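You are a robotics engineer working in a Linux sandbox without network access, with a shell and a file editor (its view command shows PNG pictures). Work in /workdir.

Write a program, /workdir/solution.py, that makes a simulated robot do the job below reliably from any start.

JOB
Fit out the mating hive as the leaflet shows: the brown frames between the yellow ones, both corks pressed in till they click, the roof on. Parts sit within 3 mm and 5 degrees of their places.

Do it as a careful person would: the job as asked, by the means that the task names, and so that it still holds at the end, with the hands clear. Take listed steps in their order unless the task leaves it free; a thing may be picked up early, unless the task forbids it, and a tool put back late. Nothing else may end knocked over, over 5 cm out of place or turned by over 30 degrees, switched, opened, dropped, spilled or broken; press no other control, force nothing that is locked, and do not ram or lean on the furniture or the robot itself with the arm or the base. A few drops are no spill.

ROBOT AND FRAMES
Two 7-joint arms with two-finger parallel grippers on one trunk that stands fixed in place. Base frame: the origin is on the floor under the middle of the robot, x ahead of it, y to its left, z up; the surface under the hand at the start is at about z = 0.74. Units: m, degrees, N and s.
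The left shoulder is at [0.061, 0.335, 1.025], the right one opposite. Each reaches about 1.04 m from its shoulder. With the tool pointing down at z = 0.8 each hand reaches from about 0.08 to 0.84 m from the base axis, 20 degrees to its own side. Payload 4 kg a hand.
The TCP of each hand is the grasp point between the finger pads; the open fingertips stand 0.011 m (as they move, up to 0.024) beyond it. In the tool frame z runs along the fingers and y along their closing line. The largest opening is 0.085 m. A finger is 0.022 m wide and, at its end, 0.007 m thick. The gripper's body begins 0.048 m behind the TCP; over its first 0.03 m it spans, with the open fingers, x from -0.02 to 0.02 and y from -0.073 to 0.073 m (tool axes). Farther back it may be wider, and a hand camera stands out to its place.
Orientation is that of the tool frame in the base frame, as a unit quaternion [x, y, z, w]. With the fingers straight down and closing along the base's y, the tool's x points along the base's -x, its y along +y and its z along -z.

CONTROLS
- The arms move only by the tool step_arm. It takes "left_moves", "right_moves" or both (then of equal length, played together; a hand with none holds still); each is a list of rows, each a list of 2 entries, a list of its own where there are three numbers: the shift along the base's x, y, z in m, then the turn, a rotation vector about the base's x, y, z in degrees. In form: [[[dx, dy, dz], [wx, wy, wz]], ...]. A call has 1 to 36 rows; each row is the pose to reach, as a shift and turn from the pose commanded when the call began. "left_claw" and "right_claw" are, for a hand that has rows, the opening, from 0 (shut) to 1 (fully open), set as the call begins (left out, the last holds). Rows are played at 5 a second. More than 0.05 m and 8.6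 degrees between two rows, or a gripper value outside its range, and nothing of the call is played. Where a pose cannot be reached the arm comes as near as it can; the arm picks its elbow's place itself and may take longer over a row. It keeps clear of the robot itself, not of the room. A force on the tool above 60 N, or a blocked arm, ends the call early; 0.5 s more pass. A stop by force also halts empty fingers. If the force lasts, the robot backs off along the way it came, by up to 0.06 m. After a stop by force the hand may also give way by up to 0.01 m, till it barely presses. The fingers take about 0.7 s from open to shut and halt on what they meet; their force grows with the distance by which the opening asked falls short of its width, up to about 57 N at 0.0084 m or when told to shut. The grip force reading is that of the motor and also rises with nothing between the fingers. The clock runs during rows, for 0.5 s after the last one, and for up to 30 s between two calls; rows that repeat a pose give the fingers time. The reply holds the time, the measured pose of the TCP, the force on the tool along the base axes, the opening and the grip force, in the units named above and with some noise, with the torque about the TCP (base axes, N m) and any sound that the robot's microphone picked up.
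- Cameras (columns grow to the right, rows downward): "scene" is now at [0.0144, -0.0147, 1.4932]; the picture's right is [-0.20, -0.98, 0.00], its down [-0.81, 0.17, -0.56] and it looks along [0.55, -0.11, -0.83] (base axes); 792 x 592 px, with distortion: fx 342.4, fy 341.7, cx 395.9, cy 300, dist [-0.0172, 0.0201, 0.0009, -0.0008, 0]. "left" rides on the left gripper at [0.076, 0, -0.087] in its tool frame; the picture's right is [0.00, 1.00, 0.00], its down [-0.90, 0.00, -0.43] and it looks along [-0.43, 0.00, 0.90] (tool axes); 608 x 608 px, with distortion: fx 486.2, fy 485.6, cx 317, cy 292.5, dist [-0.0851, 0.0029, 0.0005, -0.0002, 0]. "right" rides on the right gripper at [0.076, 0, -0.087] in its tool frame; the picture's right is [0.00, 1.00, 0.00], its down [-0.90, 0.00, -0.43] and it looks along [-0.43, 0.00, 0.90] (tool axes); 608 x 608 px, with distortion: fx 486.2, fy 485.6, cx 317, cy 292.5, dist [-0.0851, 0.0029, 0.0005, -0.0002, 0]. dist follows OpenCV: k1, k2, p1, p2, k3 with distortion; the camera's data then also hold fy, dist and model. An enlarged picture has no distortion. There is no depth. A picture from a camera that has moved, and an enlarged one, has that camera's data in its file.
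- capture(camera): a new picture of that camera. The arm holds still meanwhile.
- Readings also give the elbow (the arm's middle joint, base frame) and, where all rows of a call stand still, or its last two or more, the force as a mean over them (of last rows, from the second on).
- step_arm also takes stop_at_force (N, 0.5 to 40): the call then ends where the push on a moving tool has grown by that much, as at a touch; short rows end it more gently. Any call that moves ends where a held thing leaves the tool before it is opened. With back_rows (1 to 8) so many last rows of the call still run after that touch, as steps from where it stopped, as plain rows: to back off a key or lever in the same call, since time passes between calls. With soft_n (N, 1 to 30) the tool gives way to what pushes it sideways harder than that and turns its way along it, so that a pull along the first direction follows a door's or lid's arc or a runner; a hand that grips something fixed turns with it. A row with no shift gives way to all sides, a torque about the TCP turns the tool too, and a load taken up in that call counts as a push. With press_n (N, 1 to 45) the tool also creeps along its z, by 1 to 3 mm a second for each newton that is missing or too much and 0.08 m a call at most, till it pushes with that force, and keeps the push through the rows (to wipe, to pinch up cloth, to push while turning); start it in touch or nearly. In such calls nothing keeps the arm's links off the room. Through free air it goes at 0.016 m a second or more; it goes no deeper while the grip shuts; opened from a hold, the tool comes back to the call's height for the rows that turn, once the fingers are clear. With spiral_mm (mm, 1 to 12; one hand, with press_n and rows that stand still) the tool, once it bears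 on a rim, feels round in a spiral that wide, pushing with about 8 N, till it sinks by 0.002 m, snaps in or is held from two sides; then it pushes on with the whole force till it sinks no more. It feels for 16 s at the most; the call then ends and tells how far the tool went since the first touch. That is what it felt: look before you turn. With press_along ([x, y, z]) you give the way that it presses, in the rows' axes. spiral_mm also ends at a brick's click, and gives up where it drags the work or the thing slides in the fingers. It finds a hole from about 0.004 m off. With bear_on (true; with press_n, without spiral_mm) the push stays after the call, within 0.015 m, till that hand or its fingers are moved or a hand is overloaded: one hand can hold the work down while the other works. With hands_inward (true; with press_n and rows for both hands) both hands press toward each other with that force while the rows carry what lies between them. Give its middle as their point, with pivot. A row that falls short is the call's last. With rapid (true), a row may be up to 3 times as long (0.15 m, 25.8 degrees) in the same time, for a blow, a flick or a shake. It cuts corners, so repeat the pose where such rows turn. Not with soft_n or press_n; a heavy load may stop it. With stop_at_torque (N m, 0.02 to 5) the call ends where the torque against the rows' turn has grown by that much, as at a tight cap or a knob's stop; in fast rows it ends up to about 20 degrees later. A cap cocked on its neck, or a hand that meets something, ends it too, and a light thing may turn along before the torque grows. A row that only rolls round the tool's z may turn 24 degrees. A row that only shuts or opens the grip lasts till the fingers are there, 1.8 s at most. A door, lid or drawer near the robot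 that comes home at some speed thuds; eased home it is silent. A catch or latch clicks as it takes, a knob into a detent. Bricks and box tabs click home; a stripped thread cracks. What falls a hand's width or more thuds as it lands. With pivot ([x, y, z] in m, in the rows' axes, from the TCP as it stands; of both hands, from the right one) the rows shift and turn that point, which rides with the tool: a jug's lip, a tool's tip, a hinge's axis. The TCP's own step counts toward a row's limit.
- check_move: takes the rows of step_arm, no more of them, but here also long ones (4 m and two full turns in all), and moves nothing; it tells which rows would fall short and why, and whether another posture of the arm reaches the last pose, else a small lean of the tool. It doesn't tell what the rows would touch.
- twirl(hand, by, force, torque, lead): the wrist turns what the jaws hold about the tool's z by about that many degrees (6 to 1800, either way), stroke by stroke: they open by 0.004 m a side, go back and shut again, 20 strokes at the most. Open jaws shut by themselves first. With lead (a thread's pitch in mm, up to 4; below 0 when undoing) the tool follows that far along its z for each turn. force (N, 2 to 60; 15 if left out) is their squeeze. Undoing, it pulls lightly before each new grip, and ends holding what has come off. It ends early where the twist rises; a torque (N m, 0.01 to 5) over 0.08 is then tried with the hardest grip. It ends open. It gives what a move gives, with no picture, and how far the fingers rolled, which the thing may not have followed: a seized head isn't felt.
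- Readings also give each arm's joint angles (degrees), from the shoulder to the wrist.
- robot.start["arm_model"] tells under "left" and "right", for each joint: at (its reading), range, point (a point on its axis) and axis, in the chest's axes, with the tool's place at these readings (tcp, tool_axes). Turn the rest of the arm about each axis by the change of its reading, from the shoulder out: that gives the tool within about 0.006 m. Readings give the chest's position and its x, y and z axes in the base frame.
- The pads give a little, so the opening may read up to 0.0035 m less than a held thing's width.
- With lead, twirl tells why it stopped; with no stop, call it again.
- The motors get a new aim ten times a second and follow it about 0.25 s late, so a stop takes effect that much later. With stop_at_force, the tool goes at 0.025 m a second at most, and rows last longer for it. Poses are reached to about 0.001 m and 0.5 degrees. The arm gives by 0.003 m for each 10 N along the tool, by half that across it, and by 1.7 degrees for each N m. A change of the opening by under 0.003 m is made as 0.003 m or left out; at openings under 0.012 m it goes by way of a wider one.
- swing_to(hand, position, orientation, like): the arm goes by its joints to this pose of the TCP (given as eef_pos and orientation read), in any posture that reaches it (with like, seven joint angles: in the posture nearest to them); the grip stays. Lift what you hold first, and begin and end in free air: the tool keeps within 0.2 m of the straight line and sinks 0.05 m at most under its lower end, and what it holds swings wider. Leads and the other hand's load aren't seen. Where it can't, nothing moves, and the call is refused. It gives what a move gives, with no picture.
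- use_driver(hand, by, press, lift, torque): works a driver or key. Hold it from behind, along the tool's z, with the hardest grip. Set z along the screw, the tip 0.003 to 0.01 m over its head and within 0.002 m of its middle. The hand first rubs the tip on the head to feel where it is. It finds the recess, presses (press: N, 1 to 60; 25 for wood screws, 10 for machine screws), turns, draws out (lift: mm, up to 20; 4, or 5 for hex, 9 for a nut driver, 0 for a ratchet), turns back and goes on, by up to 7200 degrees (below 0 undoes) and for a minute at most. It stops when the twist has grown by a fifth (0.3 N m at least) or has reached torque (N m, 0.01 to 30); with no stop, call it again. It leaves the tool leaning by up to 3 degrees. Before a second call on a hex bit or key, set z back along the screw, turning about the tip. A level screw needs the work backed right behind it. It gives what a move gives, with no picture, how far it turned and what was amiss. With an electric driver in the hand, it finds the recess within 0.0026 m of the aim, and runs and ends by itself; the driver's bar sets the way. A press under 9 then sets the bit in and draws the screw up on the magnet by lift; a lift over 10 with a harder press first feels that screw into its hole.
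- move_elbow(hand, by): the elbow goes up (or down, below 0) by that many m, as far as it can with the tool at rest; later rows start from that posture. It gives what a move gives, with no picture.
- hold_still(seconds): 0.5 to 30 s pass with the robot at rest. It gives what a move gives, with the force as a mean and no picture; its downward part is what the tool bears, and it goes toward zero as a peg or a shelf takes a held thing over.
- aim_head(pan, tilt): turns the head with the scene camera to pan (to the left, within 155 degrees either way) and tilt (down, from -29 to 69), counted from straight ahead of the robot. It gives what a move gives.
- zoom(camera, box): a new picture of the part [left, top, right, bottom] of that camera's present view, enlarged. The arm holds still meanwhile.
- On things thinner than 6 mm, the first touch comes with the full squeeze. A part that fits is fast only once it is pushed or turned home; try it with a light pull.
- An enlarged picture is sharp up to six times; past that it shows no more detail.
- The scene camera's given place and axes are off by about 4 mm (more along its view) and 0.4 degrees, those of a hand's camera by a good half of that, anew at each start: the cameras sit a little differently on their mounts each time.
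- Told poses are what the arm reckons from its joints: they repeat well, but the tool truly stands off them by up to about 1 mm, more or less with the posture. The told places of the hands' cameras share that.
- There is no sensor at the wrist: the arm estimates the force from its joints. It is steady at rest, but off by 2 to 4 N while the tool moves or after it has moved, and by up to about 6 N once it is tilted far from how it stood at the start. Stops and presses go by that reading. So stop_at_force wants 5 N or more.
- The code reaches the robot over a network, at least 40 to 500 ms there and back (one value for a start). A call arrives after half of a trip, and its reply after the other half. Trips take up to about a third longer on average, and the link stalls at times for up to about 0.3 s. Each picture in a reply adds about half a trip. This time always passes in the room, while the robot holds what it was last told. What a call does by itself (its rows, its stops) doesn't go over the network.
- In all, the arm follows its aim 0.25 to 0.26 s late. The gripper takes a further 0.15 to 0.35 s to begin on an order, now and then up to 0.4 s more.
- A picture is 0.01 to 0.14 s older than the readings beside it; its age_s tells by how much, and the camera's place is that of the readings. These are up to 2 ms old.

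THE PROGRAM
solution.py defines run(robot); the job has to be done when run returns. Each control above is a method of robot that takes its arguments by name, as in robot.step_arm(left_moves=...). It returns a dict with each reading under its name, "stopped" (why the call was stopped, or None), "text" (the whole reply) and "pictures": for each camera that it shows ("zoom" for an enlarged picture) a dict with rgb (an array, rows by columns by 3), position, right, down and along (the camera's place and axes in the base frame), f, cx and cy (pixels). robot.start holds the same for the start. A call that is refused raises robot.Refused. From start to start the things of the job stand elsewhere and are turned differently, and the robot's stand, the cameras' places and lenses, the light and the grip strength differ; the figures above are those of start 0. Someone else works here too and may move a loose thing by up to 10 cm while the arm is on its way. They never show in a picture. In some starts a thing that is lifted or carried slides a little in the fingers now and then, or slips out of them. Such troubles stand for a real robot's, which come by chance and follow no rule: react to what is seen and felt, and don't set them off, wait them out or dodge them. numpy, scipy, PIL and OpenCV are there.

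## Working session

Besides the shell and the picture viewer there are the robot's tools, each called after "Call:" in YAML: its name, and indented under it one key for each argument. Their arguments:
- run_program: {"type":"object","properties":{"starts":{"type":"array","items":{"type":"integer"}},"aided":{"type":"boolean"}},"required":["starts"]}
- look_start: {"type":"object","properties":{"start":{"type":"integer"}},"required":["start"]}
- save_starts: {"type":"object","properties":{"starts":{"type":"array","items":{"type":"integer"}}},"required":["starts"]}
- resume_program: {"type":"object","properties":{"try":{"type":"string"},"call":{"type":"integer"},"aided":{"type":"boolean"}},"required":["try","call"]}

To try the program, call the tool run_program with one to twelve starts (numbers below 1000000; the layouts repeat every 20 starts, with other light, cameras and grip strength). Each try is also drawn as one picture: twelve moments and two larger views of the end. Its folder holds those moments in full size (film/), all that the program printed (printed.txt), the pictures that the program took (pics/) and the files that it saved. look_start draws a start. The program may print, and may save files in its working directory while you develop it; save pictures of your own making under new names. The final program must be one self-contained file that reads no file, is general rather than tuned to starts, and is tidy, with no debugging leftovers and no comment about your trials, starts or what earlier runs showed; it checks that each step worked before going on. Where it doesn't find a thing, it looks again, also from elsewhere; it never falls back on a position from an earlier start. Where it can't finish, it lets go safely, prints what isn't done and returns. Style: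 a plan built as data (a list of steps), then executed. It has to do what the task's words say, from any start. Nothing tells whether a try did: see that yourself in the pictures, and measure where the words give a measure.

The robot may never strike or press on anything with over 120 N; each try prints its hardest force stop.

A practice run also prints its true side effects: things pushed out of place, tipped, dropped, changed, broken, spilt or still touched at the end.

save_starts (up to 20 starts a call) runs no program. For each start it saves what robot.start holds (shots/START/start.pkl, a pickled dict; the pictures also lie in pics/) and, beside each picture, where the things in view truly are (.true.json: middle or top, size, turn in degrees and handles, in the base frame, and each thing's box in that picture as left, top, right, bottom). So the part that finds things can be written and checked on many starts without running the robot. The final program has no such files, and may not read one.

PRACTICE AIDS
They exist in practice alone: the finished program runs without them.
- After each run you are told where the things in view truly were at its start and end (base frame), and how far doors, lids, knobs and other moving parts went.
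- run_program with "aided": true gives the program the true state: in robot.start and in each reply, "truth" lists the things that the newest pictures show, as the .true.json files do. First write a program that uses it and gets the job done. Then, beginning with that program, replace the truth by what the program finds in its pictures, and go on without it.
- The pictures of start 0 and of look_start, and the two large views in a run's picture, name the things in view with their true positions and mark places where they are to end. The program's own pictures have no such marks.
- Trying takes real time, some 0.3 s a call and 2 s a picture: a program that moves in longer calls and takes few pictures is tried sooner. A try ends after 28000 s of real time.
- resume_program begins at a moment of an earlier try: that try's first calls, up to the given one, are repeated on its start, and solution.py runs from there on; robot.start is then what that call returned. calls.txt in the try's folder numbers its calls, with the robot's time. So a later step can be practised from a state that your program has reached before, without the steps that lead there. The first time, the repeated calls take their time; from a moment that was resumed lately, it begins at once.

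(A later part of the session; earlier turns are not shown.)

Call:
run_program:
  starts: [0,2,4,5,6,7,8,9]
  aided: true

```text
start 0: the program ran to its end; ended at 940 s after 460 calls; force stops 0; side effects: none; picture: runs/010_start0/film.png
truly, at the start (base frame, m): mating hive middle [0.568, -0.096, 0.802], turned -79.0 degrees; foundation frame middle [0.558, 0.212, 0.811], turned -82.0 degrees; comb frame middle [0.545, 0.311, 0.811], turned -82.0 degrees; comb frame middle [0.552, 0.261, 0.811], turned -82.0 degrees; foundation frame middle [0.565, 0.162, 0.811], turned -82.0 degrees; queen grid middle [0.571, 0.121, 0.807], turned -82.0 degrees; syrup feeder middle [0.383, 0.233, 0.79], turned 30.0 degrees; feeder float middle [0.387, -0.024, 0.791], turned 116.0 degrees; entrance gate middle [0.79, 0.121, 0.745], turned 0.0 degrees; crown board middle [0.641, -0.402, 0.752], turned -90.0 degrees; hive roof middle [0.434, -0.433, 0.781], turned -96.0 degrees; feed hole cork middle [0.393, -0.147, 0.751], turned -79.0 degrees; feed hole cork middle [0.328, -0.164, 0.751], turned -86.0 degrees; gate rest middle [0.41, 0.065, 0.753], turned -90.0 degrees; frame holder middle [0.557, 0.221, 0.802], turned -82.0 degrees
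truly, at the end (base frame, m): mating hive middle [0.568, -0.096, 0.802], turned -79.0 degrees; foundation frame middle [0.558, 0.212, 0.811], turned -82.0 degrees; comb frame middle [0.544, 0.31, 0.811], turned -82.0 degrees; comb frame middle [0.552, 0.261, 0.811], turned -82.0 degrees; foundation frame middle [0.565, 0.162, 0.811], turned -82.0 degrees; queen grid middle [0.593, -0.139, 0.807], turned -79.0 degrees; syrup feeder middle [0.599, -0.169, 0.802], turned -78.0 degrees; feeder float middle [0.598, -0.167, 0.807], turned -78.0 degrees; entrance gate middle [0.495, -0.08, 0.783], turned -79.0 degrees; crown board middle [0.641, -0.402, 0.752], turned -90.0 degrees; hive roof middle [0.434, -0.433, 0.781], turned -96.0 degrees; feed hole cork middle [0.393, -0.147, 0.751], turned -79.0 degrees; feed hole cork middle [0.328, -0.164, 0.751], turned -86.0 degrees
[168] first brown frame: the left hand was stopped on its way up (stopped in row 8 (left hand): the held thing left the tool; the commanded pose is now the measured one)
[202] first brown frame: the first brown frame is nowhere to be seen
[234] first brown frame: the first brown frame is nowhere to be seen
[266] first brown frame: the first brown frame is nowhere to be seen
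[298] first brown frame: the first brown frame is nowhere to be seen
[330] first brown frame: the first brown frame is nowhere to be seen
[362] first brown frame: the first brown frame is nowhere to be seen
[394] first brown frame: the first brown frame is nowhere to be seen
[426] first brown frame: the first brown frame is nowhere to be seen
[458] first brown frame: the first brown frame is nowhere to be seen
[460] Not done: first brown frame, second brown frame, first yellow frame, second yellow frame, crown board, first cork, second cork, roof

start 2: the program ran to its end; ended at 721 s after 409 calls; force stops 0; side effects: none; picture: runs/010_start2/film.png
truly, at the start (base frame, m): mating hive middle [0.612, 0.02, 0.802], turned -100.0 degrees; foundation frame middle [0.685, 0.354, 0.811], turned -96.0 degrees; comb frame middle [0.695, 0.454, 0.811], turned -96.0 degrees; comb frame middle [0.69, 0.404, 0.811], turned -96.0 degrees; foundation frame middle [0.68, 0.304, 0.811], turned -96.0 degrees; queen grid middle [0.676, 0.263, 0.807], turned -96.0 degrees; syrup feeder middle [0.52, 0.361, 0.79], turned -112.0 degrees; feeder float middle [0.409, 0.355, 0.791], turned -121.0 degrees; entrance gate middle [0.426, 0.122, 0.745], turned -67.0 degrees; crown board middle [0.692, -0.302, 0.752], turned 81.0 degrees; hive roof middle [0.472, -0.299, 0.781], turned -96.0 degrees; feed hole cork middle [0.447, 0.025, 0.751], turned -58.0 degrees; feed hole cork middle [0.448, -0.102, 0.751], turned -84.0 degrees; frame holder middle [0.686, 0.364, 0.802], turned -96.0 degrees; gate rest middle [0.46, 0.215, 0.753], turned -90.0 degrees
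truly, at the end (base frame, m): mating hive middle [0.612, 0.02, 0.802], turned -100.0 degrees; foundation frame middle [0.685, 0.354, 0.811], turned -96.0 degrees; comb frame middle [0.695, 0.454, 0.811], turned -96.0 degrees; comb frame middle [0.69, 0.404, 0.811], turned -96.0 degrees; foundation frame middle [0.68, 0.304, 0.811], turned -96.0 degrees; queen grid middle [0.62, -0.029, 0.807], turned -100.0 degrees; syrup feeder middle [0.52, 0.361, 0.79], turned -112.0 degrees; feeder float middle [0.409, 0.355, 0.791], turned -121.0 degrees; entrance gate middle [0.55, 0.061, 0.783], turned -100.0 degrees; crown board middle [0.692, -0.302, 0.752], turned 81.0 degrees; hive roof middle [0.472, -0.299, 0.781], turned -96.0 degrees; feed hole cork middle [0.447, 0.025, 0.751], turned -58.0 degrees; feed hole cork middle [0.448, -0.102, 0.751], turned -84.0 degrees
[99] queen grid: it slipped out of the fingers
[135] queen grid: the queen grid is nowhere to be seen
[169] queen grid: the queen grid is nowhere to be seen
[203] queen grid: the queen grid is nowhere to be seen
[237] queen grid: the queen grid is nowhere to be seen
[271] queen grid: the queen grid is nowhere to be seen
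[305] queen grid: the queen grid is nowhere to be seen
[339] queen grid: the queen grid is nowhere to be seen
[373] queen grid: the queen grid is nowhere to be seen
[407] queen grid: the queen grid is nowhere to be seen
[409] Not done: queen grid, feeder, float, first brown frame, second brown frame, first yellow frame, second yellow frame, crown board, first cork, second cork, roof

start 4: the program ran to its end; ended at 337 s after 144 calls; force stops 0; side effects: none; picture: runs/010_start4/film.png
truly, at the start (base frame, m): mating hive middle [0.516, 0.011, 0.802], turned -92.0 degrees; foundation frame middle [0.624, 0.28, 0.811], turned -105.0 degrees; comb frame middle [0.649, 0.377, 0.811], turned -105.0 degrees; comb frame middle [0.637, 0.329, 0.811], turned -105.0 degrees; foundation frame middle [0.611, 0.232, 0.811], turned -105.0 degrees; queen grid middle [0.601, 0.192, 0.807], turned -105.0 degrees; syrup feeder middle [0.408, 0.302, 0.79], turned -9.0 degrees; feeder float middle [0.375, 0.404, 0.791], turned -83.0 degrees; entrance gate middle [0.343, 0.069, 0.745], turned -99.0 degrees; crown board middle [0.6, -0.387, 0.752], turned -90.0 degrees; hive roof middle [0.401, -0.297, 0.781], turned -98.0 degrees; feed hole cork middle [0.342, -0.027, 0.751], turned 35.0 degrees; feed hole cork middle [0.341, -0.107, 0.751], turned 119.0 degrees; frame holder middle [0.626, 0.29, 0.802], turned -105.0 degrees; gate rest middle [0.36, 0.165, 0.753], turned -90.0 degrees
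truly, at the end (base frame, m): mating hive middle [0.516, 0.011, 0.802], turned -92.0 degrees; foundation frame middle [0.624, 0.28, 0.811], turned -105.0 degrees; comb frame middle [0.649, 0.377, 0.811], turned -105.0 degrees; comb frame middle [0.637, 0.329, 0.811], turned -105.0 degrees; foundation frame middle [0.611, 0.232, 0.811], turned -105.0 degrees; queen grid middle [0.601, 0.192, 0.807], turned -105.0 degrees; syrup feeder middle [0.408, 0.302, 0.79], turned -9.0 degrees; feeder float middle [0.375, 0.404, 0.791], turned -83.0 degrees; entrance gate middle [0.388, -0.009, 0.751], turned 123.0 degrees; crown board middle [0.6, -0.387, 0.752], turned -90.0 degrees; hive roof middle [0.401, -0.297, 0.781], turned -98.0 degrees; feed hole cork middle [0.341, -0.027, 0.751], turned 33.0 degrees; feed hole cork middle [0.341, -0.107, 0.751], turned 119.0 degrees
[46] entrance gate: the right hand did not get where it should (stopped in row 7 (right hand): the held thing left the tool; the commanded pose is now the measured one)
[58] entrance gate: it lies elsewhere than was thought
[66] entrance gate: the entrance gate is not where it was
[79] entrance gate: it lies elsewhere than was thought
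[87] entrance gate: the entrance gate is not where it was
[100] entrance gate: it lies elsewhere than was thought
[108] entrance gate: the entrance gate is not where it was
[121] entrance gate: it lies elsewhere than was thought
[129] entrance gate: the entrance gate is not where it was
[142] entrance gate: the entrance gate is not where it was
[144] Not done: entrance gate, queen grid, feeder, float, first brown frame, second brown frame, first yellow frame, second yellow frame, crown board, first cork, second cork, roof

start 5: the program ran to its end; ended at 757 s after 411 calls; force stops 0; side effects: none; picture: runs/010_start5/film.png
truly, at the start (base frame, m): mating hive middle [0.557, 0.032, 0.802], turned -98.0 degrees; foundation frame middle [0.585, 0.351, 0.811], turned -90.0 degrees; comb frame middle [0.585, 0.451, 0.811], turned -90.0 degrees; comb frame middle [0.585, 0.401, 0.811], turned -90.0 degrees; foundation frame middle [0.585, 0.301, 0.811], turned -90.0 degrees; queen grid middle [0.585, 0.259, 0.807], turned -90.0 degrees; syrup feeder middle [0.42, 0.408, 0.79], turned 97.0 degrees; feeder float middle [0.713, 0.208, 0.791], turned 166.0 degrees; entrance gate middle [0.31, 0.216, 0.745], turned -146.0 degrees; crown board middle [0.639, -0.245, 0.752], turned 72.0 degrees; hive roof middle [0.42, -0.305, 0.781], turned -89.0 degrees; feed hole cork middle [0.339, 0.107, 0.751], turned -113.0 degrees; feed hole cork middle [0.408, 0.029, 0.751], turned -128.0 degrees; frame holder middle [0.585, 0.361, 0.802], turned -90.0 degrees; gate rest middle [0.41, 0.215, 0.753], turned -90.0 degrees; leaflet middle [0.887, 0.066, 0.873], turned -93.0 degrees
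truly, at the end (base frame, m): mating hive middle [0.558, 0.032, 0.802], turned -98.0 degrees; foundation frame middle [0.585, 0.351, 0.811], turned -90.0 degrees; comb frame middle [0.585, 0.451, 0.811], turned -90.0 degrees; comb frame middle [0.585, 0.401, 0.811], turned -90.0 degrees; foundation frame middle [0.585, 0.301, 0.811], turned -90.0 degrees; queen grid middle [0.568, -0.016, 0.807], turned -98.0 degrees; syrup feeder middle [0.377, 0.474, 0.762], turned -72.0 degrees; feeder float middle [0.713, 0.208, 0.791], turned 166.0 degrees; entrance gate middle [0.495, 0.071, 0.783], turned -98.0 degrees; crown board middle [0.639, -0.245, 0.752], turned 72.0 degrees; hive roof middle [0.42, -0.305, 0.781], turned -89.0 degrees; feed hole cork middle [0.339, 0.107, 0.751], turned -113.0 degrees; feed hole cork middle [0.408, 0.029, 0.751], turned -128.0 degrees
[119] feeder: the left hand was stopped on its way up (stopped in row 10 (left hand): the held thing left the tool; the commanded pose is now the measured one)
[153] feeder: the feeder is nowhere to be seen
[185] feeder: the feeder is nowhere to be seen
[217] feeder: the feeder is nowhere to be seen
[249] feeder: the feeder is nowhere to be seen
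[281] feeder: the feeder is nowhere to be seen
[313] feeder: the feeder is nowhere to be seen
[345] feeder: the feeder is nowhere to be seen
[377] feeder: the feeder is nowhere to be seen
[409] feeder: the feeder is nowhere to be seen
[411] Not done: feeder, float, first brown frame, second brown frame, first yellow frame, second yellow frame, crown board, first cork, second cork, roof

start 6: the program ran to its end; ended at 1012 s after 508 calls; force stops 0; side effects: none; picture: runs/010_start6/film.png
truly, at the start (base frame, m): mating hive middle [0.482, -0.115, 0.802], turned -92.0 degrees; foundation frame middle [0.601, 0.194, 0.811], turned -117.0 degrees; comb frame middle [0.646, 0.283, 0.811], turned -117.0 degrees; comb frame middle [0.623, 0.238, 0.811], turned -117.0 degrees; foundation frame middle [0.578, 0.149, 0.811], turned -117.0 degrees; queen grid middle [0.559, 0.112, 0.807], turned -117.0 degrees; syrup feeder middle [0.402, 0.257, 0.79], turned 176.0 degrees; feeder float middle [0.308, -0.024, 0.791], turned 124.0 degrees; entrance gate middle [0.329, 0.158, 0.745], turned -81.0 degrees; crown board middle [0.731, -0.439, 0.752], turned 2.0 degrees; hive roof middle [0.403, -0.413, 0.781], turned -78.0 degrees; feed hole cork middle [0.327, -0.155, 0.751], turned -113.0 degrees; feed hole cork middle [0.322, -0.215, 0.751], turned 134.0 degrees; gate rest middle [0.36, 0.065, 0.753], turned -90.0 degrees; frame holder middle [0.605, 0.203, 0.802], turned -117.0 degrees
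truly, at the end (base frame, m): mating hive middle [0.483, -0.115, 0.802], turned -92.0 degrees; entrance gate middle [0.416, -0.083, 0.783], turned -92.0 degrees; crown board middle [0.5, -0.116, 0.876], turned 88.0 degrees; hive roof middle [0.499, -0.115, 0.895], turned 88.0 degrees; feed hole cork middle [0.498, -0.195, 0.876], turned -26.0 degrees; feed hole cork middle [0.503, -0.037, 0.876], turned -133.0 degrees
[329] first cork: the hive is not where it was
[341] first cork: the hive is not where it was
[353] first cork: the hive is not where it was
[365] first cork: the hive is not where it was
[377] first cork: the hive is not where it was
[389] first cork: the hive is not where it was
[508] The hive is fitted out.

start 7: the program ran to its end; ended at 879 s after 416 calls; force stops 0; side effects: none; picture: runs/010_start7/film.png
truly, at the start (base frame, m): mating hive middle [0.506, -0.145, 0.802], turned -89.0 degrees; foundation frame middle [0.621, 0.143, 0.811], turned -80.0 degrees; comb frame middle [0.604, 0.242, 0.811], turned -80.0 degrees; comb frame middle [0.612, 0.193, 0.811], turned -80.0 degrees; foundation frame middle [0.629, 0.094, 0.811], turned -80.0 degrees; queen grid middle [0.636, 0.053, 0.807], turned -80.0 degrees; syrup feeder middle [0.462, 0.222, 0.79], turned 18.0 degrees; feeder float middle [0.302, 0.188, 0.791], turned 113.0 degrees; entrance gate middle [0.337, 0.302, 0.745], turned 134.0 degrees; crown board middle [0.666, -0.476, 0.752], turned -72.0 degrees; hive roof middle [0.359, -0.441, 0.781], turned -90.0 degrees; feed hole cork middle [0.367, -0.05, 0.751], turned -65.0 degrees; feed hole cork middle [0.365, -0.169, 0.751], turned -86.0 degrees; gate rest middle [0.36, 0.065, 0.753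], turned -90.0 degrees; frame holder middle [0.619, 0.153, 0.802], turned -80.0 degrees
truly, at the end (base frame, m): mating hive middle [0.507, -0.144, 0.802], turned -89.0 degrees; foundation frame middle [0.524, -0.168, 0.811], turned -90.0 degrees; comb frame middle [0.523, -0.095, 0.811], turned -89.0 degrees; comb frame middle [0.523, -0.132, 0.811], turned -89.0 degrees; syrup feeder middle [0.524, -0.223, 0.802], turned -89.0 degrees; entrance gate middle [0.439, -0.115, 0.783], turned -89.0 degrees; crown board middle [0.533, -0.129, 0.876], turned 92.0 degrees; hive roof middle [0.297, -0.414, 0.78], turned 125.0 degrees; feed hole cork middle [0.531, -0.05, 0.877], turned 8.0 degrees; feed hole cork middle [0.536, -0.208, 0.877], turned -120.0 degrees
[334] second cork: the second cork is not where it was
[402] roof: the right hand did not get where it should (stopped in row 18 (right hand): the held thing left the tool; the commanded pose is now the measured one)
[414] roof: no hand can bring it to its place
[414] roof: no hand can bring it to its place
[414] roof: no hand can bring it to its place
[414] roof: no hand can bring it to its place
[414] roof: no hand can bring it to its place
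[414] roof: no hand can bring it to its place
[414] roof: no hand can bring it to its place
[414] roof: no hand can bring it to its place
[414] roof: no hand can bring it to its place
[416] Not done: roof

start 8: the program ran to its end; ended at 219 s after 73 calls; force stops 0; side effects: none; picture: runs/010_start8/film.png
truly, at the start (base frame, m): mating hive middle [0.511, -0.135, 0.802], turned -78.0 degrees; foundation frame middle [0.57, 0.157, 0.811], turned -84.0 degrees; comb frame middle [0.56, 0.257, 0.811], turned -84.0 degrees; comb frame middle [0.565, 0.207, 0.811], turned -84.0 degrees; foundation frame middle [0.575, 0.107, 0.811], turned -84.0 degrees; queen grid middle [0.579, 0.066, 0.807], turned -84.0 degrees; syrup feeder middle [0.562, 0.349, 0.79], turned 85.0 degrees; feeder float middle [0.372, 0.39, 0.791], turned -172.0 degrees; entrance gate middle [0.423, 0.249, 0.745], turned -106.0 degrees; crown board middle [0.617, -0.484, 0.752], turned 81.0 degrees; hive roof middle [0.366, -0.465, 0.781], turned 86.0 degrees; feed hole cork middle [0.314, -0.165, 0.751], turned -179.0 degrees; feed hole cork middle [0.34, -0.248, 0.751], turned 20.0 degrees; frame holder middle [0.569, 0.167, 0.802], turned -84.0 degrees; gate rest middle [0.36, 0.065, 0.753], turned -90.0 degrees
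truly, at the end (base frame, m): mating hive middle [0.511, -0.135, 0.802], turned -78.0 degrees; foundation frame middle [0.57, 0.157, 0.811], turned -84.0 degrees; comb frame middle [0.56, 0.257, 0.811], turned -84.0 degrees; comb frame middle [0.565, 0.207, 0.811], turned -84.0 degrees; foundation frame middle [0.575, 0.107, 0.811], turned -84.0 degrees; queen grid middle [0.579, 0.066, 0.807], turned -84.0 degrees; syrup feeder middle [0.562, 0.349, 0.79], turned 85.0 degrees; feeder float middle [0.372, 0.39, 0.791], turned -172.0 degrees; entrance gate middle [0.478, 0.129, 0.757], turned 5.0 degrees; crown board middle [0.617, -0.484, 0.752], turned 81.0 degrees; hive roof middle [0.366, -0.465, 0.781], turned 86.0 degrees; feed hole cork middle [0.314, -0.165, 0.751], turned -179.0 degrees; feed hole cork middle [0.34, -0.248, 0.751], turned 20.0 degrees
[46] entrance gate: the right hand did not get where it should (stopped in row 11 (right hand): the held thing left the tool; the commanded pose is now the measured one)
[71] entrance gate: no hand can bring it to its place
[71] entrance gate: no hand can bring it to its place
[71] entrance gate: no hand can bring it to its place
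[71] entrance gate: no hand can bring it to its place
[71] entrance gate: no hand can bring it to its place
[71] entrance gate: no hand can bring it to its place
[71] entrance gate: no hand can bring it to its place
[71] entrance gate: no hand can bring it to its place
[71] entrance gate: no hand can bring it to its place
[73] Not done: entrance gate, queen grid, feeder, float, first brown frame, second brown frame, first yellow frame, second yellow frame, crown board, first cork, second cork, roof

start 9: the program ran to its end; ended at 856 s after 414 calls; force stops 0; side effects: none; picture: runs/010_start9/film.png
truly, at the start (base frame, m): mating hive middle [0.538, -0.049, 0.802], turned -87.0 degrees; foundation frame middle [0.516, 0.211, 0.811], turned -86.0 degrees; comb frame middle [0.509, 0.311, 0.811], turned -86.0 degrees; comb frame middle [0.512, 0.261, 0.811], turned -86.0 degrees; foundation frame middle [0.519, 0.161, 0.811], turned -86.0 degrees; queen grid middle [0.522, 0.12, 0.807], turned -86.0 degrees; syrup feeder middle [0.346, 0.23, 0.79], turned -32.0 degrees; feeder float middle [0.26, 0.262, 0.791], turned 180.0 degrees; entrance gate middle [0.272, 0.118, 0.745], turned 38.0 degrees; crown board middle [0.606, -0.402, 0.752], turned -105.0 degrees; hive roof middle [0.353, -0.343, 0.781], turned -89.0 degrees; feed hole cork middle [0.395, -0.012, 0.751], turned -85.0 degrees; feed hole cork middle [0.41, -0.111, 0.751], turned -173.0 degrees; frame holder middle [0.515, 0.221, 0.802], turned -86.0 degrees; gate rest middle [0.36, 0.115, 0.753], turned -90.0 degrees; leaflet middle [0.799, 0.0, 0.873], turned -78.0 degrees
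truly, at the end (base frame, m): mating hive middle [0.539, -0.049, 0.802], turned -87.0 degrees; entrance gate middle [0.469, -0.023, 0.783], turned -87.0 degrees; crown board middle [0.555, -0.048, 0.876], turned 93.0 degrees; hive roof middle [0.555, -0.048, 0.895], turned -87.0 degrees; feed hole cork middle [0.559, -0.127, 0.876], turned 49.0 degrees; feed hole cork middle [0.551, 0.031, 0.876], turned -136.0 degrees
[271] crown board: it lies elsewhere than was thought
[414] The hive is fitted out.
```

```bash
cd /workdir && ls && ls src dev runs && wc -l src/* && cat src/10_geometry.py src/20_models.py
```

```text
build.sh
dev
geo
pics
runs
shots
solution.py
src
start0
survey
dev:
dims.py
ed.py
explib.py
harness.py
hive_pose.npy
lib.py
m_hive.py
m_hive2.py
m_parts.py
m_parts2.py
m_parts3.py
mont.py
mount_left.npy
name_pics.py
show.py
survey_run.py
t_drag.py
t_map.py
t_plan.py
t_search.py
tints.py

runs:
002_start1
003_start1
004_start1
005_start1
006_start0
006_start16
006_start6
007_start1
007_start10
007_start13
007_start14
007_start17
007_start19
007_start3
007_start5
007_start7
008_start1
009_start0
009_start1
009_start3
010_start0
010_start2
010_start4
010_start5
010_start6
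010_start7
010_start8
010_start9

src:
10_geometry.py
20_models.py
30_vision.py
35_search.py
40_arm.py
50_world.py
55_route.py
58_bench.py
60_handling.py
70_plan.py
  146 src/10_geometry.py
  243 src/20_models.py
  297 src/30_vision.py
  130 src/35_search.py
  200 src/40_arm.py
  109 src/50_world.py
  220 src/55_route.py
  166 src/58_bench.py
  213 src/60_handling.py
   82 src/70_plan.py
 1806 total
"""Fit out the mating hive as its leaflet shows.

Every thing is a small model of convex solids.  Things are found by matching these models to the
cameras' pictures, grasps are chosen by reach and clearance, and the plan at the end of this file is
carried out step by step, each step being checked by eye before the next one begins.
"""
import itertools
from dataclasses import dataclass, field
from functools import cached_property, lru_cache

import cv2
import numpy as np
from scipy.spatial import ConvexHull
from scipy.spatial.transform import Rotation

MM = 0.001
TABLE = 0.74
UP = np.array([0.0, 0.0, 1.0])


# ---------------------------------------------------------------------------------------------
# Poses (4 x 4 matrices; lengths in m, angles in degrees)
# ---------------------------------------------------------------------------------------------

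def pose(position=(0, 0, 0), rotation=None):
    T = np.eye(4)
    T[:3, 3] = position
    if rotation is not None:
        T[:3, :3] = rotation
    return T


def shift(x=0.0, y=0.0, z=0.0):
    return pose((x, y, z))


def turn(axis, degrees):
    return pose(rotation=Rotation.from_euler(axis, degrees, degrees=True).as_matrix())


def inverse(T):
    return pose(-T[:3, :3].T @ T[:3, 3], T[:3, :3].T)


def apply(T, points):
    return np.asarray(points) @ T[:3, :3].T + T[:3, 3]


def twist(T):
    """Shift and rotation vector (radians) of a pose, as six numbers."""
    return np.r_[T[:3, 3], Rotation.from_matrix(T[:3, :3]).as_rotvec()]


def untwist(six):
    return pose(six[:3], Rotation.from_rotvec(six[3:]).as_matrix())


def apart(A, B):
    """Distance and angle between two poses."""
    six = twist(inverse(A) @ B)
    return np.linalg.norm(six[:3]), np.degrees(np.linalg.norm(six[3:]))


def heading(vector):
    return np.degrees(np.arctan2(vector[1], vector[0]))


def wrap(degrees):
    return (degrees + 180.0) % 360.0 - 180.0


def unit(v):
    v = np.asarray(v, float)
    return v / np.maximum(np.linalg.norm(v, axis=-1, keepdims=True), 1e-12)


# ---------------------------------------------------------------------------------------------
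# Solids and shapes
# ---------------------------------------------------------------------------------------------

class Solid:
    """A convex piece of one paint, given by its corners in mm; its edges may be rounded."""

    def __init__(self, corners, paint, rounded=0.0):
        self.corners = np.array(corners, float) * MM
        self.paint = paint
        self.rounded = rounded * MM
        equations = ConvexHull(self.corners).equations
        self.planes = equations[np.sort(np.unique(equations.round(6) + 0.0, axis=0, return_index=True)[1])]
        on = np.abs(self.corners @ self.planes[:, :3].T + self.planes[:, 3]) < 1e-7
        self.edges = []
        for a, b in itertools.combinations(range(len(self.planes)), 2):
            ends = self.corners[on[:, a] & on[:, b]]
            if len(ends) == 2:
                self.edges.append([ends[0], ends[1], self.planes[a, :3], self.planes[b, :3]])

    def unpainted_at(self, T):
        return Solid(apply(T, self.corners) / MM, "any", self.rounded / MM)


def box(x, y, z, paint, rounded=0.0):
    return Solid(list(itertools.product(x, y, z)), paint, rounded)


def prism(axis, span, outline, paint, rounded=0.0):
    """An outline in the two other axes, drawn out along one axis."""
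    return Solid([np.insert(np.array(p, float), "xyz".index(axis), s) for p in outline for s in span], paint, rounded)


def barrel(rings, paint, at=(0, 0), rounded=0.0, sides=24):
    """An upright round piece through rings of (radius, height)."""
    angles = np.arange(sides) * 2 * np.pi / sides
    return Solid([(at[0] + r * np.cos(a), at[1] + r * np.sin(a), z) for r, z in rings for a in angles], paint, rounded)


class Shape:
    """The solids of one thing, in its own frame."""

    def __init__(self, solids):
        self.solids = solids
        self.edges = np.array([edge for s in solids for edge in s.edges])
        self.rounded = np.array([s.rounded for s in solids for _ in s.edges])
        self.corners = np.vstack([s.corners for s in solids])
        self.low, self.high = self.corners.min(0), self.corners.max(0)
        self.middle = (self.low + self.high) / 2
        self.radius = np.linalg.norm(self.corners - self.middle, axis=1).max()

    @cached_property
    def skeleton(self):
        """Points along all edges, no more than 8 mm apart."""
        points = np.vstack([np.linspace(a, b, int(np.linalg.norm(b - a) / (8 * MM)) + 2) for a, b, _, _ in self.edges])
        return points[np.unique((points / (2 * MM)).round(), axis=0, return_index=True)[1]]

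    @cached_property
    def hull(self):
        """Planes that enclose the whole shape."""
        normals = unit([n for n in itertools.product((-1, 0, 1), repeat=3) if any(n)])
        normals = np.vstack([normals, self.solids[0].planes[:, :3]]) if len(self.solids) == 1 else normals
        return np.c_[normals, -(self.corners @ normals.T).max(0)]

    def hull_distance(self, points):
        return (points @ self.hull[:, :3].T + self.hull[:, 3]).max(1)

    def distance(self, points):
        """A lower bound of each point's distance from the shape; below zero inside it."""
        return np.min([(points @ s.planes[:, :3].T + s.planes[:, 3]).max(1) for s in self.solids], axis=0)


# ---------------------------------------------------------------------------------------------
# The things (sizes in mm; origin at the middle of the underside, z up as the thing is fitted)
# ---------------------------------------------------------------------------------------------

# Each paint's tint when dull and when vivid, and how far a picture may stray from that.
PAINT_TABLE = {
    "any": ((0.0, 0.0), (0.1, 0.1), 99.0),
    "metal": ((0.0, 0.0), (0.1, 0.1), 99.0),
    "wood": ((0.18, -0.22), (0.5, -0.78), 0.17),
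    "blue": ((0.05, -0.15), (-0.25, 0.22), 0.15),
    "green": ((-0.22, -0.5), (-0.45, -0.95), 0.18),
    "moss": ((-0.04, -0.15), (-0.3, -0.36), 0.12),
    "red": ((0.65, -0.1), (1.3, -0.45), 0.22),
    "yellow": ((0.2, -0.95), (0.4, -1.45), 0.18),
    "brown": ((0.2, -0.12), (0.6, -0.55), 0.18),
    "paper": ((0.02, -0.02), (0.15, -0.2), 0.12),
}
TABLE_TINT = np.array([0.35, -0.42])
PAINTS = list(PAINT_TABLE)
PAINT_TINTS = np.array([row[:2] for row in PAINT_TABLE.values()])
PAINT_SPREAD = np.array([row[2] for row in PAINT_TABLE.values()])

BOTH = (-1, 1)
HIVE_NOTCHES = (-84, -48, -12, 24)
HOLDER_NOTCHES = (-90, -40, 10, 60)
GRID_IN_HOLDER = shift(103 * MM, 0, 12 * MM) @ turn("y", -1.3)


def castellation(notches, first, last):
    """The teeth between the notches in which frames hang, along both long sides."""
    starts, ends = [first] + [x + 11 for x in notches], [x - 11 for x in notches] + [last]
    return [prism("y", (k * 60, k * 66), [(a, 112), (b, 112), (b, 120), (b - 2 * (b != last), 124),
                                          (a + 2 * (a != first), 124), (a, 120)], "wood")
            for k in BOTH for a, b in zip(starts, ends)]


def hive_shape():
    """The entrance is in the wall toward -y, the feeder's end is toward +x."""
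    solids = [box((-114.5, 114.5), (-72, 72), (0, 12), "wood", 0.3), box((-80, 20), (-104, -72), (0, 12), "wood", 1.0),
              box((-49, -11), (-72.2, -72), (12, 21.7), "any")]
    for k in BOTH:
        post = [(-30 + k * x, z) for x, z in ((25.8, 12), (33, 12), (33, 47.6), (27.8, 47.6), (25.8, 43.5))]
        solids += [box((k * 102.6, k * 114.5), (-72, 72), (12, 124), "blue", 0.5),
                   box((-102.6, 102.6), (k * 66, k * 72), (12, 124), "blue", 0.5),
                   box((-102.6, 102.6), (k * 60, k * 66), (12, 112), "wood"),
                   box((-30 + k * 20, -30 + k * 33), (-79.8, -77.7), (12, 43.5), "metal", 0.3),
                   prism("y", (-77.7, -72), post, "metal")]
        solids += [box((47 + j * 2.7, 47 + j * 7.7), (k * 55, k * 60), (12, 112), "wood") for j in BOTH]
    return Shape(solids + castellation(HIVE_NOTCHES, -102.6, 102.6))


def holder_shape():
    solids = [box((-120, 120), (-72, 72), (0, 12), "wood", 1.0)]
    for k in BOTH:
        solids += [box((-120, 80), (k * 66, k * 72), (112, 124), "wood", 0.5),
                   box((-120, 80), (k * 60, k * 72), (96, 112), "wood", 0.5),
                   box((-120, -106), (k * 60, k * 72), (12, 96), "wood", 0.5),
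                   box((66, 80), (k * 60, k * 72), (12, 96), "wood", 0.5),
                   box((103 + k * 3, 103 + k * 12), (-44, 44), (12, 40), "wood", 0.7)]
    return Shape(solids + castellation(HOLDER_NOTCHES, -120, 80))


def frame_shape(paint, comb):
    return Shape([box((-10, 10), (-65, 65), (92, 102), "wood", 0.7), box((-6, 6), (-20, 20), (102, 102.2), paint),
                  box((-9, 9), (-53, 53), (0, 6), "wood", 0.5), box((-comb, comb), (-47, 47), (6, 92), paint)]
                 + [box((-9, 9), (k * 47, k * 53), (6, 92), "wood", 0.5) for k in BOTH])


def grid_shape():
    return Shape([box((-4, 4), (-53, 53), (98, 110), "wood", 0.7), box((-2, 2), (-50.5, 50.5), (0, 6), "metal", 0.3)]
                 + [box((-2, 2), (k * 50.5, k * 59), (0, 98), "metal", 0.3) for k in BOTH])


def gate_shape():
    """The back, which slides on the hive's wall, is at y = 0."""
    return Shape([box((-25, 25), (-4, 0), (8, 62), "red"), box((-7, 7), (-22, -4), (44, 61.8), "red", 1.5)]
                 + [box((k * a, k * b), (-4, 0), (0, 8), "red") for k in BOTH for a, b in ((4, 8), (16, 25))])


def feeder_shape():
    solids = [box((-19.4, 19.4), (-55.5, 55.5), (0, 3), "green")]
    for k in BOTH:
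        solids += [prism("z", (0, 100), [(k * 19.4, -58), (k * 19.4, 58), (k * 22, 55), (k * 22, -55)], "green", 0.5),
                   box((-19.4, 19.4), (k * 55.5, k * 58), (0, 100), "green", 0.5),
                   box((-19.4, 19.4), (k * 28.2, k * 32.1), (3, 100), "green", 0.3)]
    return Shape(solids)


def float_shape():
    return Shape([box((-17, 17), (-26, 26), (0, 11), "wood", 1.0), barrel([(3, 11), (3, 87)], "any", sides=16),
                  barrel([(7, 87), (7, 102)], "red", rounded=1.0, sides=16)])


def board_shape():
    return Shape([box((-114.5, 114.5), (-72, 72), (0, 8), "wood"), box((-40, 40), (-7, 7), (8, 24), "wood", 1.5)]
                 + [barrel([(12.6, 8), (12.6, 8.1)], "any", at=(k * 79, 0)) for k in BOTH])


def cork_shape():
    return Shape([barrel([(16.5, 8), (16.5, 22)], "brown", rounded=1.0),
                  barrel([(9.7, 0), (12.4, 3.4), (12.4, 8)], "wood")])


def roof_shape():
    solids = [box((-132.5, 132.5), (-8, 8), (62, 83), "moss", 1.5)]
    for k in BOTH:
        solids += [box((k * 116.5, k * 124.5), (-82, 82), (0, 28), "blue", 0.5),
                   box((-116.5, 116.5), (k * 74, k * 82), (0, 28), "blue", 0.5),
                   prism("x", (k * 116.5, k * 124.5), [(-82, 28), (82, 28), (0, 62)], "blue"),
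                   prism("x", (-132.5, 132.5), [(0, 68.4), (0, 63), (k * 91.5, 27), (k * 92, 32.3)], "moss", 0.3)]
    return Shape(solids)


def rest_shape():
    return Shape([box((-35, 35), (-25, 25), (0, 8), "wood", 1.0)]
                 + [box((-35, 35), (k * 2.8, k * 14), (8, 26), "wood", 0.7) for k in BOTH])


def leaflet_shape():
    return Shape([prism("x", (-210, 210), [(-96, 2), (-93, 0), (41, 263), (38, 265)], "paper")])


def fingertip(gap):
    """How far the fingertips stand beyond the TCP at an opening."""
    return np.sqrt((57.5 * MM) ** 2 - (gap / 2 - 5.5 * MM) ** 2) - 33.5 * MM


@lru_cache(maxsize=None)
def gripper_shapes(gap_mm):
    """The fingers and the rest of a hand, in the tool's frame."""
    tip, half = fingertip(gap_mm * MM) / MM, gap_mm / 2
    fingers = []
    body = [box((-19, 19), (-39, 39), (-105, -62), "any"), box((-19, 19), (-22, 22), (-62, -47), "any"),
            barrel([(39, -102), (39, -150), (47, -330)], "any", sides=10), box((-54, -30), (-19, 19), (-121, -84), "any"),
            prism("y", (-14, 14), [(61, -97), (88, -85), (98, -107), (72, -120)], "any"),
            box((30, 70), (-8, 8), (-127, -104), "any"), box((30, 80), (-46, 46), (-172, -142), "any")]
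    for k in BOTH:
        pad = [(half, tip), (half + 7, tip), (half + 9, tip - 10), (half + 11, tip - 38), (half, tip - 38)]
        links = [(half, tip - 38), (half + 12, tip - 38), (half + 33, tip - 46), (62 + gap_mm / 6, -72 - gap_mm / 6),
                 (56 + gap_mm / 6, -82 - gap_mm / 6), (10, -88), (5, -78)]
        fingers += [prism("x", (-11, 11), [(k * y, z) for y, z in pad], "any"),
                    prism("x", (-14, 14), [(k * y, z) for y, z in links], "any")]
    return Shape(fingers), Shape(body)


@lru_cache(maxsize=None)
def link_shape(length):
    return Shape([barrel([(52, -50), (52, length / MM + 50)], "any", sides=8)])


@dataclass(frozen=True)
class Hold:
    """A way to pinch a thing: where, across what (mm), and from which side the fingers come.

    The fingertips reach `bite` beyond the point and stand `play` wider before and after.  The hand may
    swing about the closing line by each of `tilts` (the first is best), and about the upright by `spins`.
    It may also come askew by `swivels`, and the thing then turns most of the way as the fingers shut.
    """
    point: tuple
    across: tuple
    width: float
    bite: float
    play: float
    tilts: tuple
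    spins: tuple = (0,)
    swivels: tuple = (0,)
    toward: tuple = (0, 0, -1)
    cost: float = 0.0


@dataclass(eq=False)
class Grasp:
    """One way to take a hold: the pose of the pinch and of the tool in the thing's frame."""
    hold: Hold
    pinch: np.ndarray
    tool: np.ndarray
    cost: float

    def askew(self, degrees):
        """A turn of the hand about the pinch, in the thing's frame."""
        point = self.pinch[:3, 3]
        return pose(point, Rotation.from_rotvec(np.radians(degrees) * unit(self.hold.toward)).as_matrix()) @ pose(-point)


@dataclass(eq=False)
class Kind:
    """A sort of thing: its shape, the turn after which it looks the same, its holds and how it may lie."""
    shape: Shape
    symmetry: int
    holds: tuple = ()
    lies: tuple = (np.eye(4),)
    headings: tuple = None
    back: tuple = None

    @cached_property
    def turns(self):
        return [turn("z", angle) for angle in range(0, 360, self.symmetry or 20)]

    @cached_property
    def grasps(self):
        grasps = []
        for hold in self.holds:
            for spin, flip, tilt in itertools.product(hold.spins, BOTH, hold.tilts):
                y, z = flip * apply(turn("z", spin), hold.across), unit(hold.toward)
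                pinch = pose(np.array(hold.point) * MM, np.column_stack([np.cross(y, z), y, z])) @ turn("y", tilt)
                tool = pinch @ shift(z=hold.bite * MM - fingertip(hold.width * MM))
                grasps.append(Grasp(hold, pinch, tool, hold.cost + ((tilt - hold.tilts[0]) / 35) ** 2))
        return grasps


def lying(shape, rotation):
    """The pose of a shape that is turned so and rests on the plane z = 0, its middle over the origin."""
    middle = apply(rotation, shape.middle)
    return shift(-middle[0], -middle[1], -apply(rotation, shape.corners)[:, 2].min()) @ rotation


def tilts(best, most, step=10):
    return (best,) + tuple(t for t in range(-most, most + 1, step) if t != best)


FRAME_HOLDS = (Hold((0, 0, 97), (1, 0, 0), 20, 6, 10, tilts(0, 40)),
               Hold((0, 0, 99), (1, 0, 0), 20, 4, 10, tilts(0, 40), cost=0.5))

HIVE = Kind(hive_shape(), 360)
HOLDER = Kind(holder_shape(), 360)
BROWN_FRAME = Kind(frame_shape("brown", 8.5), 180, FRAME_HOLDS, ())
YELLOW_FRAME = Kind(frame_shape("yellow", 1.4), 180, FRAME_HOLDS, ())
GRID = Kind(grid_shape(), 180, (Hold((0, 0, 104), (1, 0, 0), 8, 10, 14, tilts(-10, 50)),), ())
GATE = Kind(gate_shape(), 360,
            (Hold((0, -15, 53), (1, 0, 0), 14, 6, 12, tilts(-10, 30)),)
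            + tuple(Hold((0, -2, z), (1, 0, 0), 50, bite, play, tilts(0, 40, 8), swivels=(0, 12, -12, 24, -24),
                         toward=(0, -0.92, -0.39), cost=cost)
                    for z, bite, play, cost in ((44, 7, 14, 0.0), (30, 6, 10, 0.5), (53, 5, 10, 0.6))),
            (lying(gate_shape(), turn("x", 67.2)),), back=(0, 0, 36))
FEEDER = Kind(feeder_shape(), 180, (Hold((0, 30.1, 92), (0, 1, 0), 4, 8, 10, tilts(0, 16, 8)),))
FLOAT = Kind(float_shape(), 180, (Hold((0, 0, 94.5), (1, 0, 0), 14, 7, 14, tilts(-10, 40), tuple(range(0, 180, 30))),))
BOARD = Kind(board_shape(), 180, (Hold((0, 0, 19), (0, 1, 0), 14, 4, 16, tilts(0, 40)),))
CORK = Kind(cork_shape(), 0, (Hold((0, 0, 16), (1, 0, 0), 33, 3.5, 14, tilts(0, 20)),))
ROOF = Kind(roof_shape(), 180, (Hold((0, 0, 76), (0, 1, 0), 16, 5, 16, tilts(0, 30)),))
REST = Kind(rest_shape(), 180)
LEAFLET = Kind(leaflet_shape(), 360, headings=(-125, -55))
```

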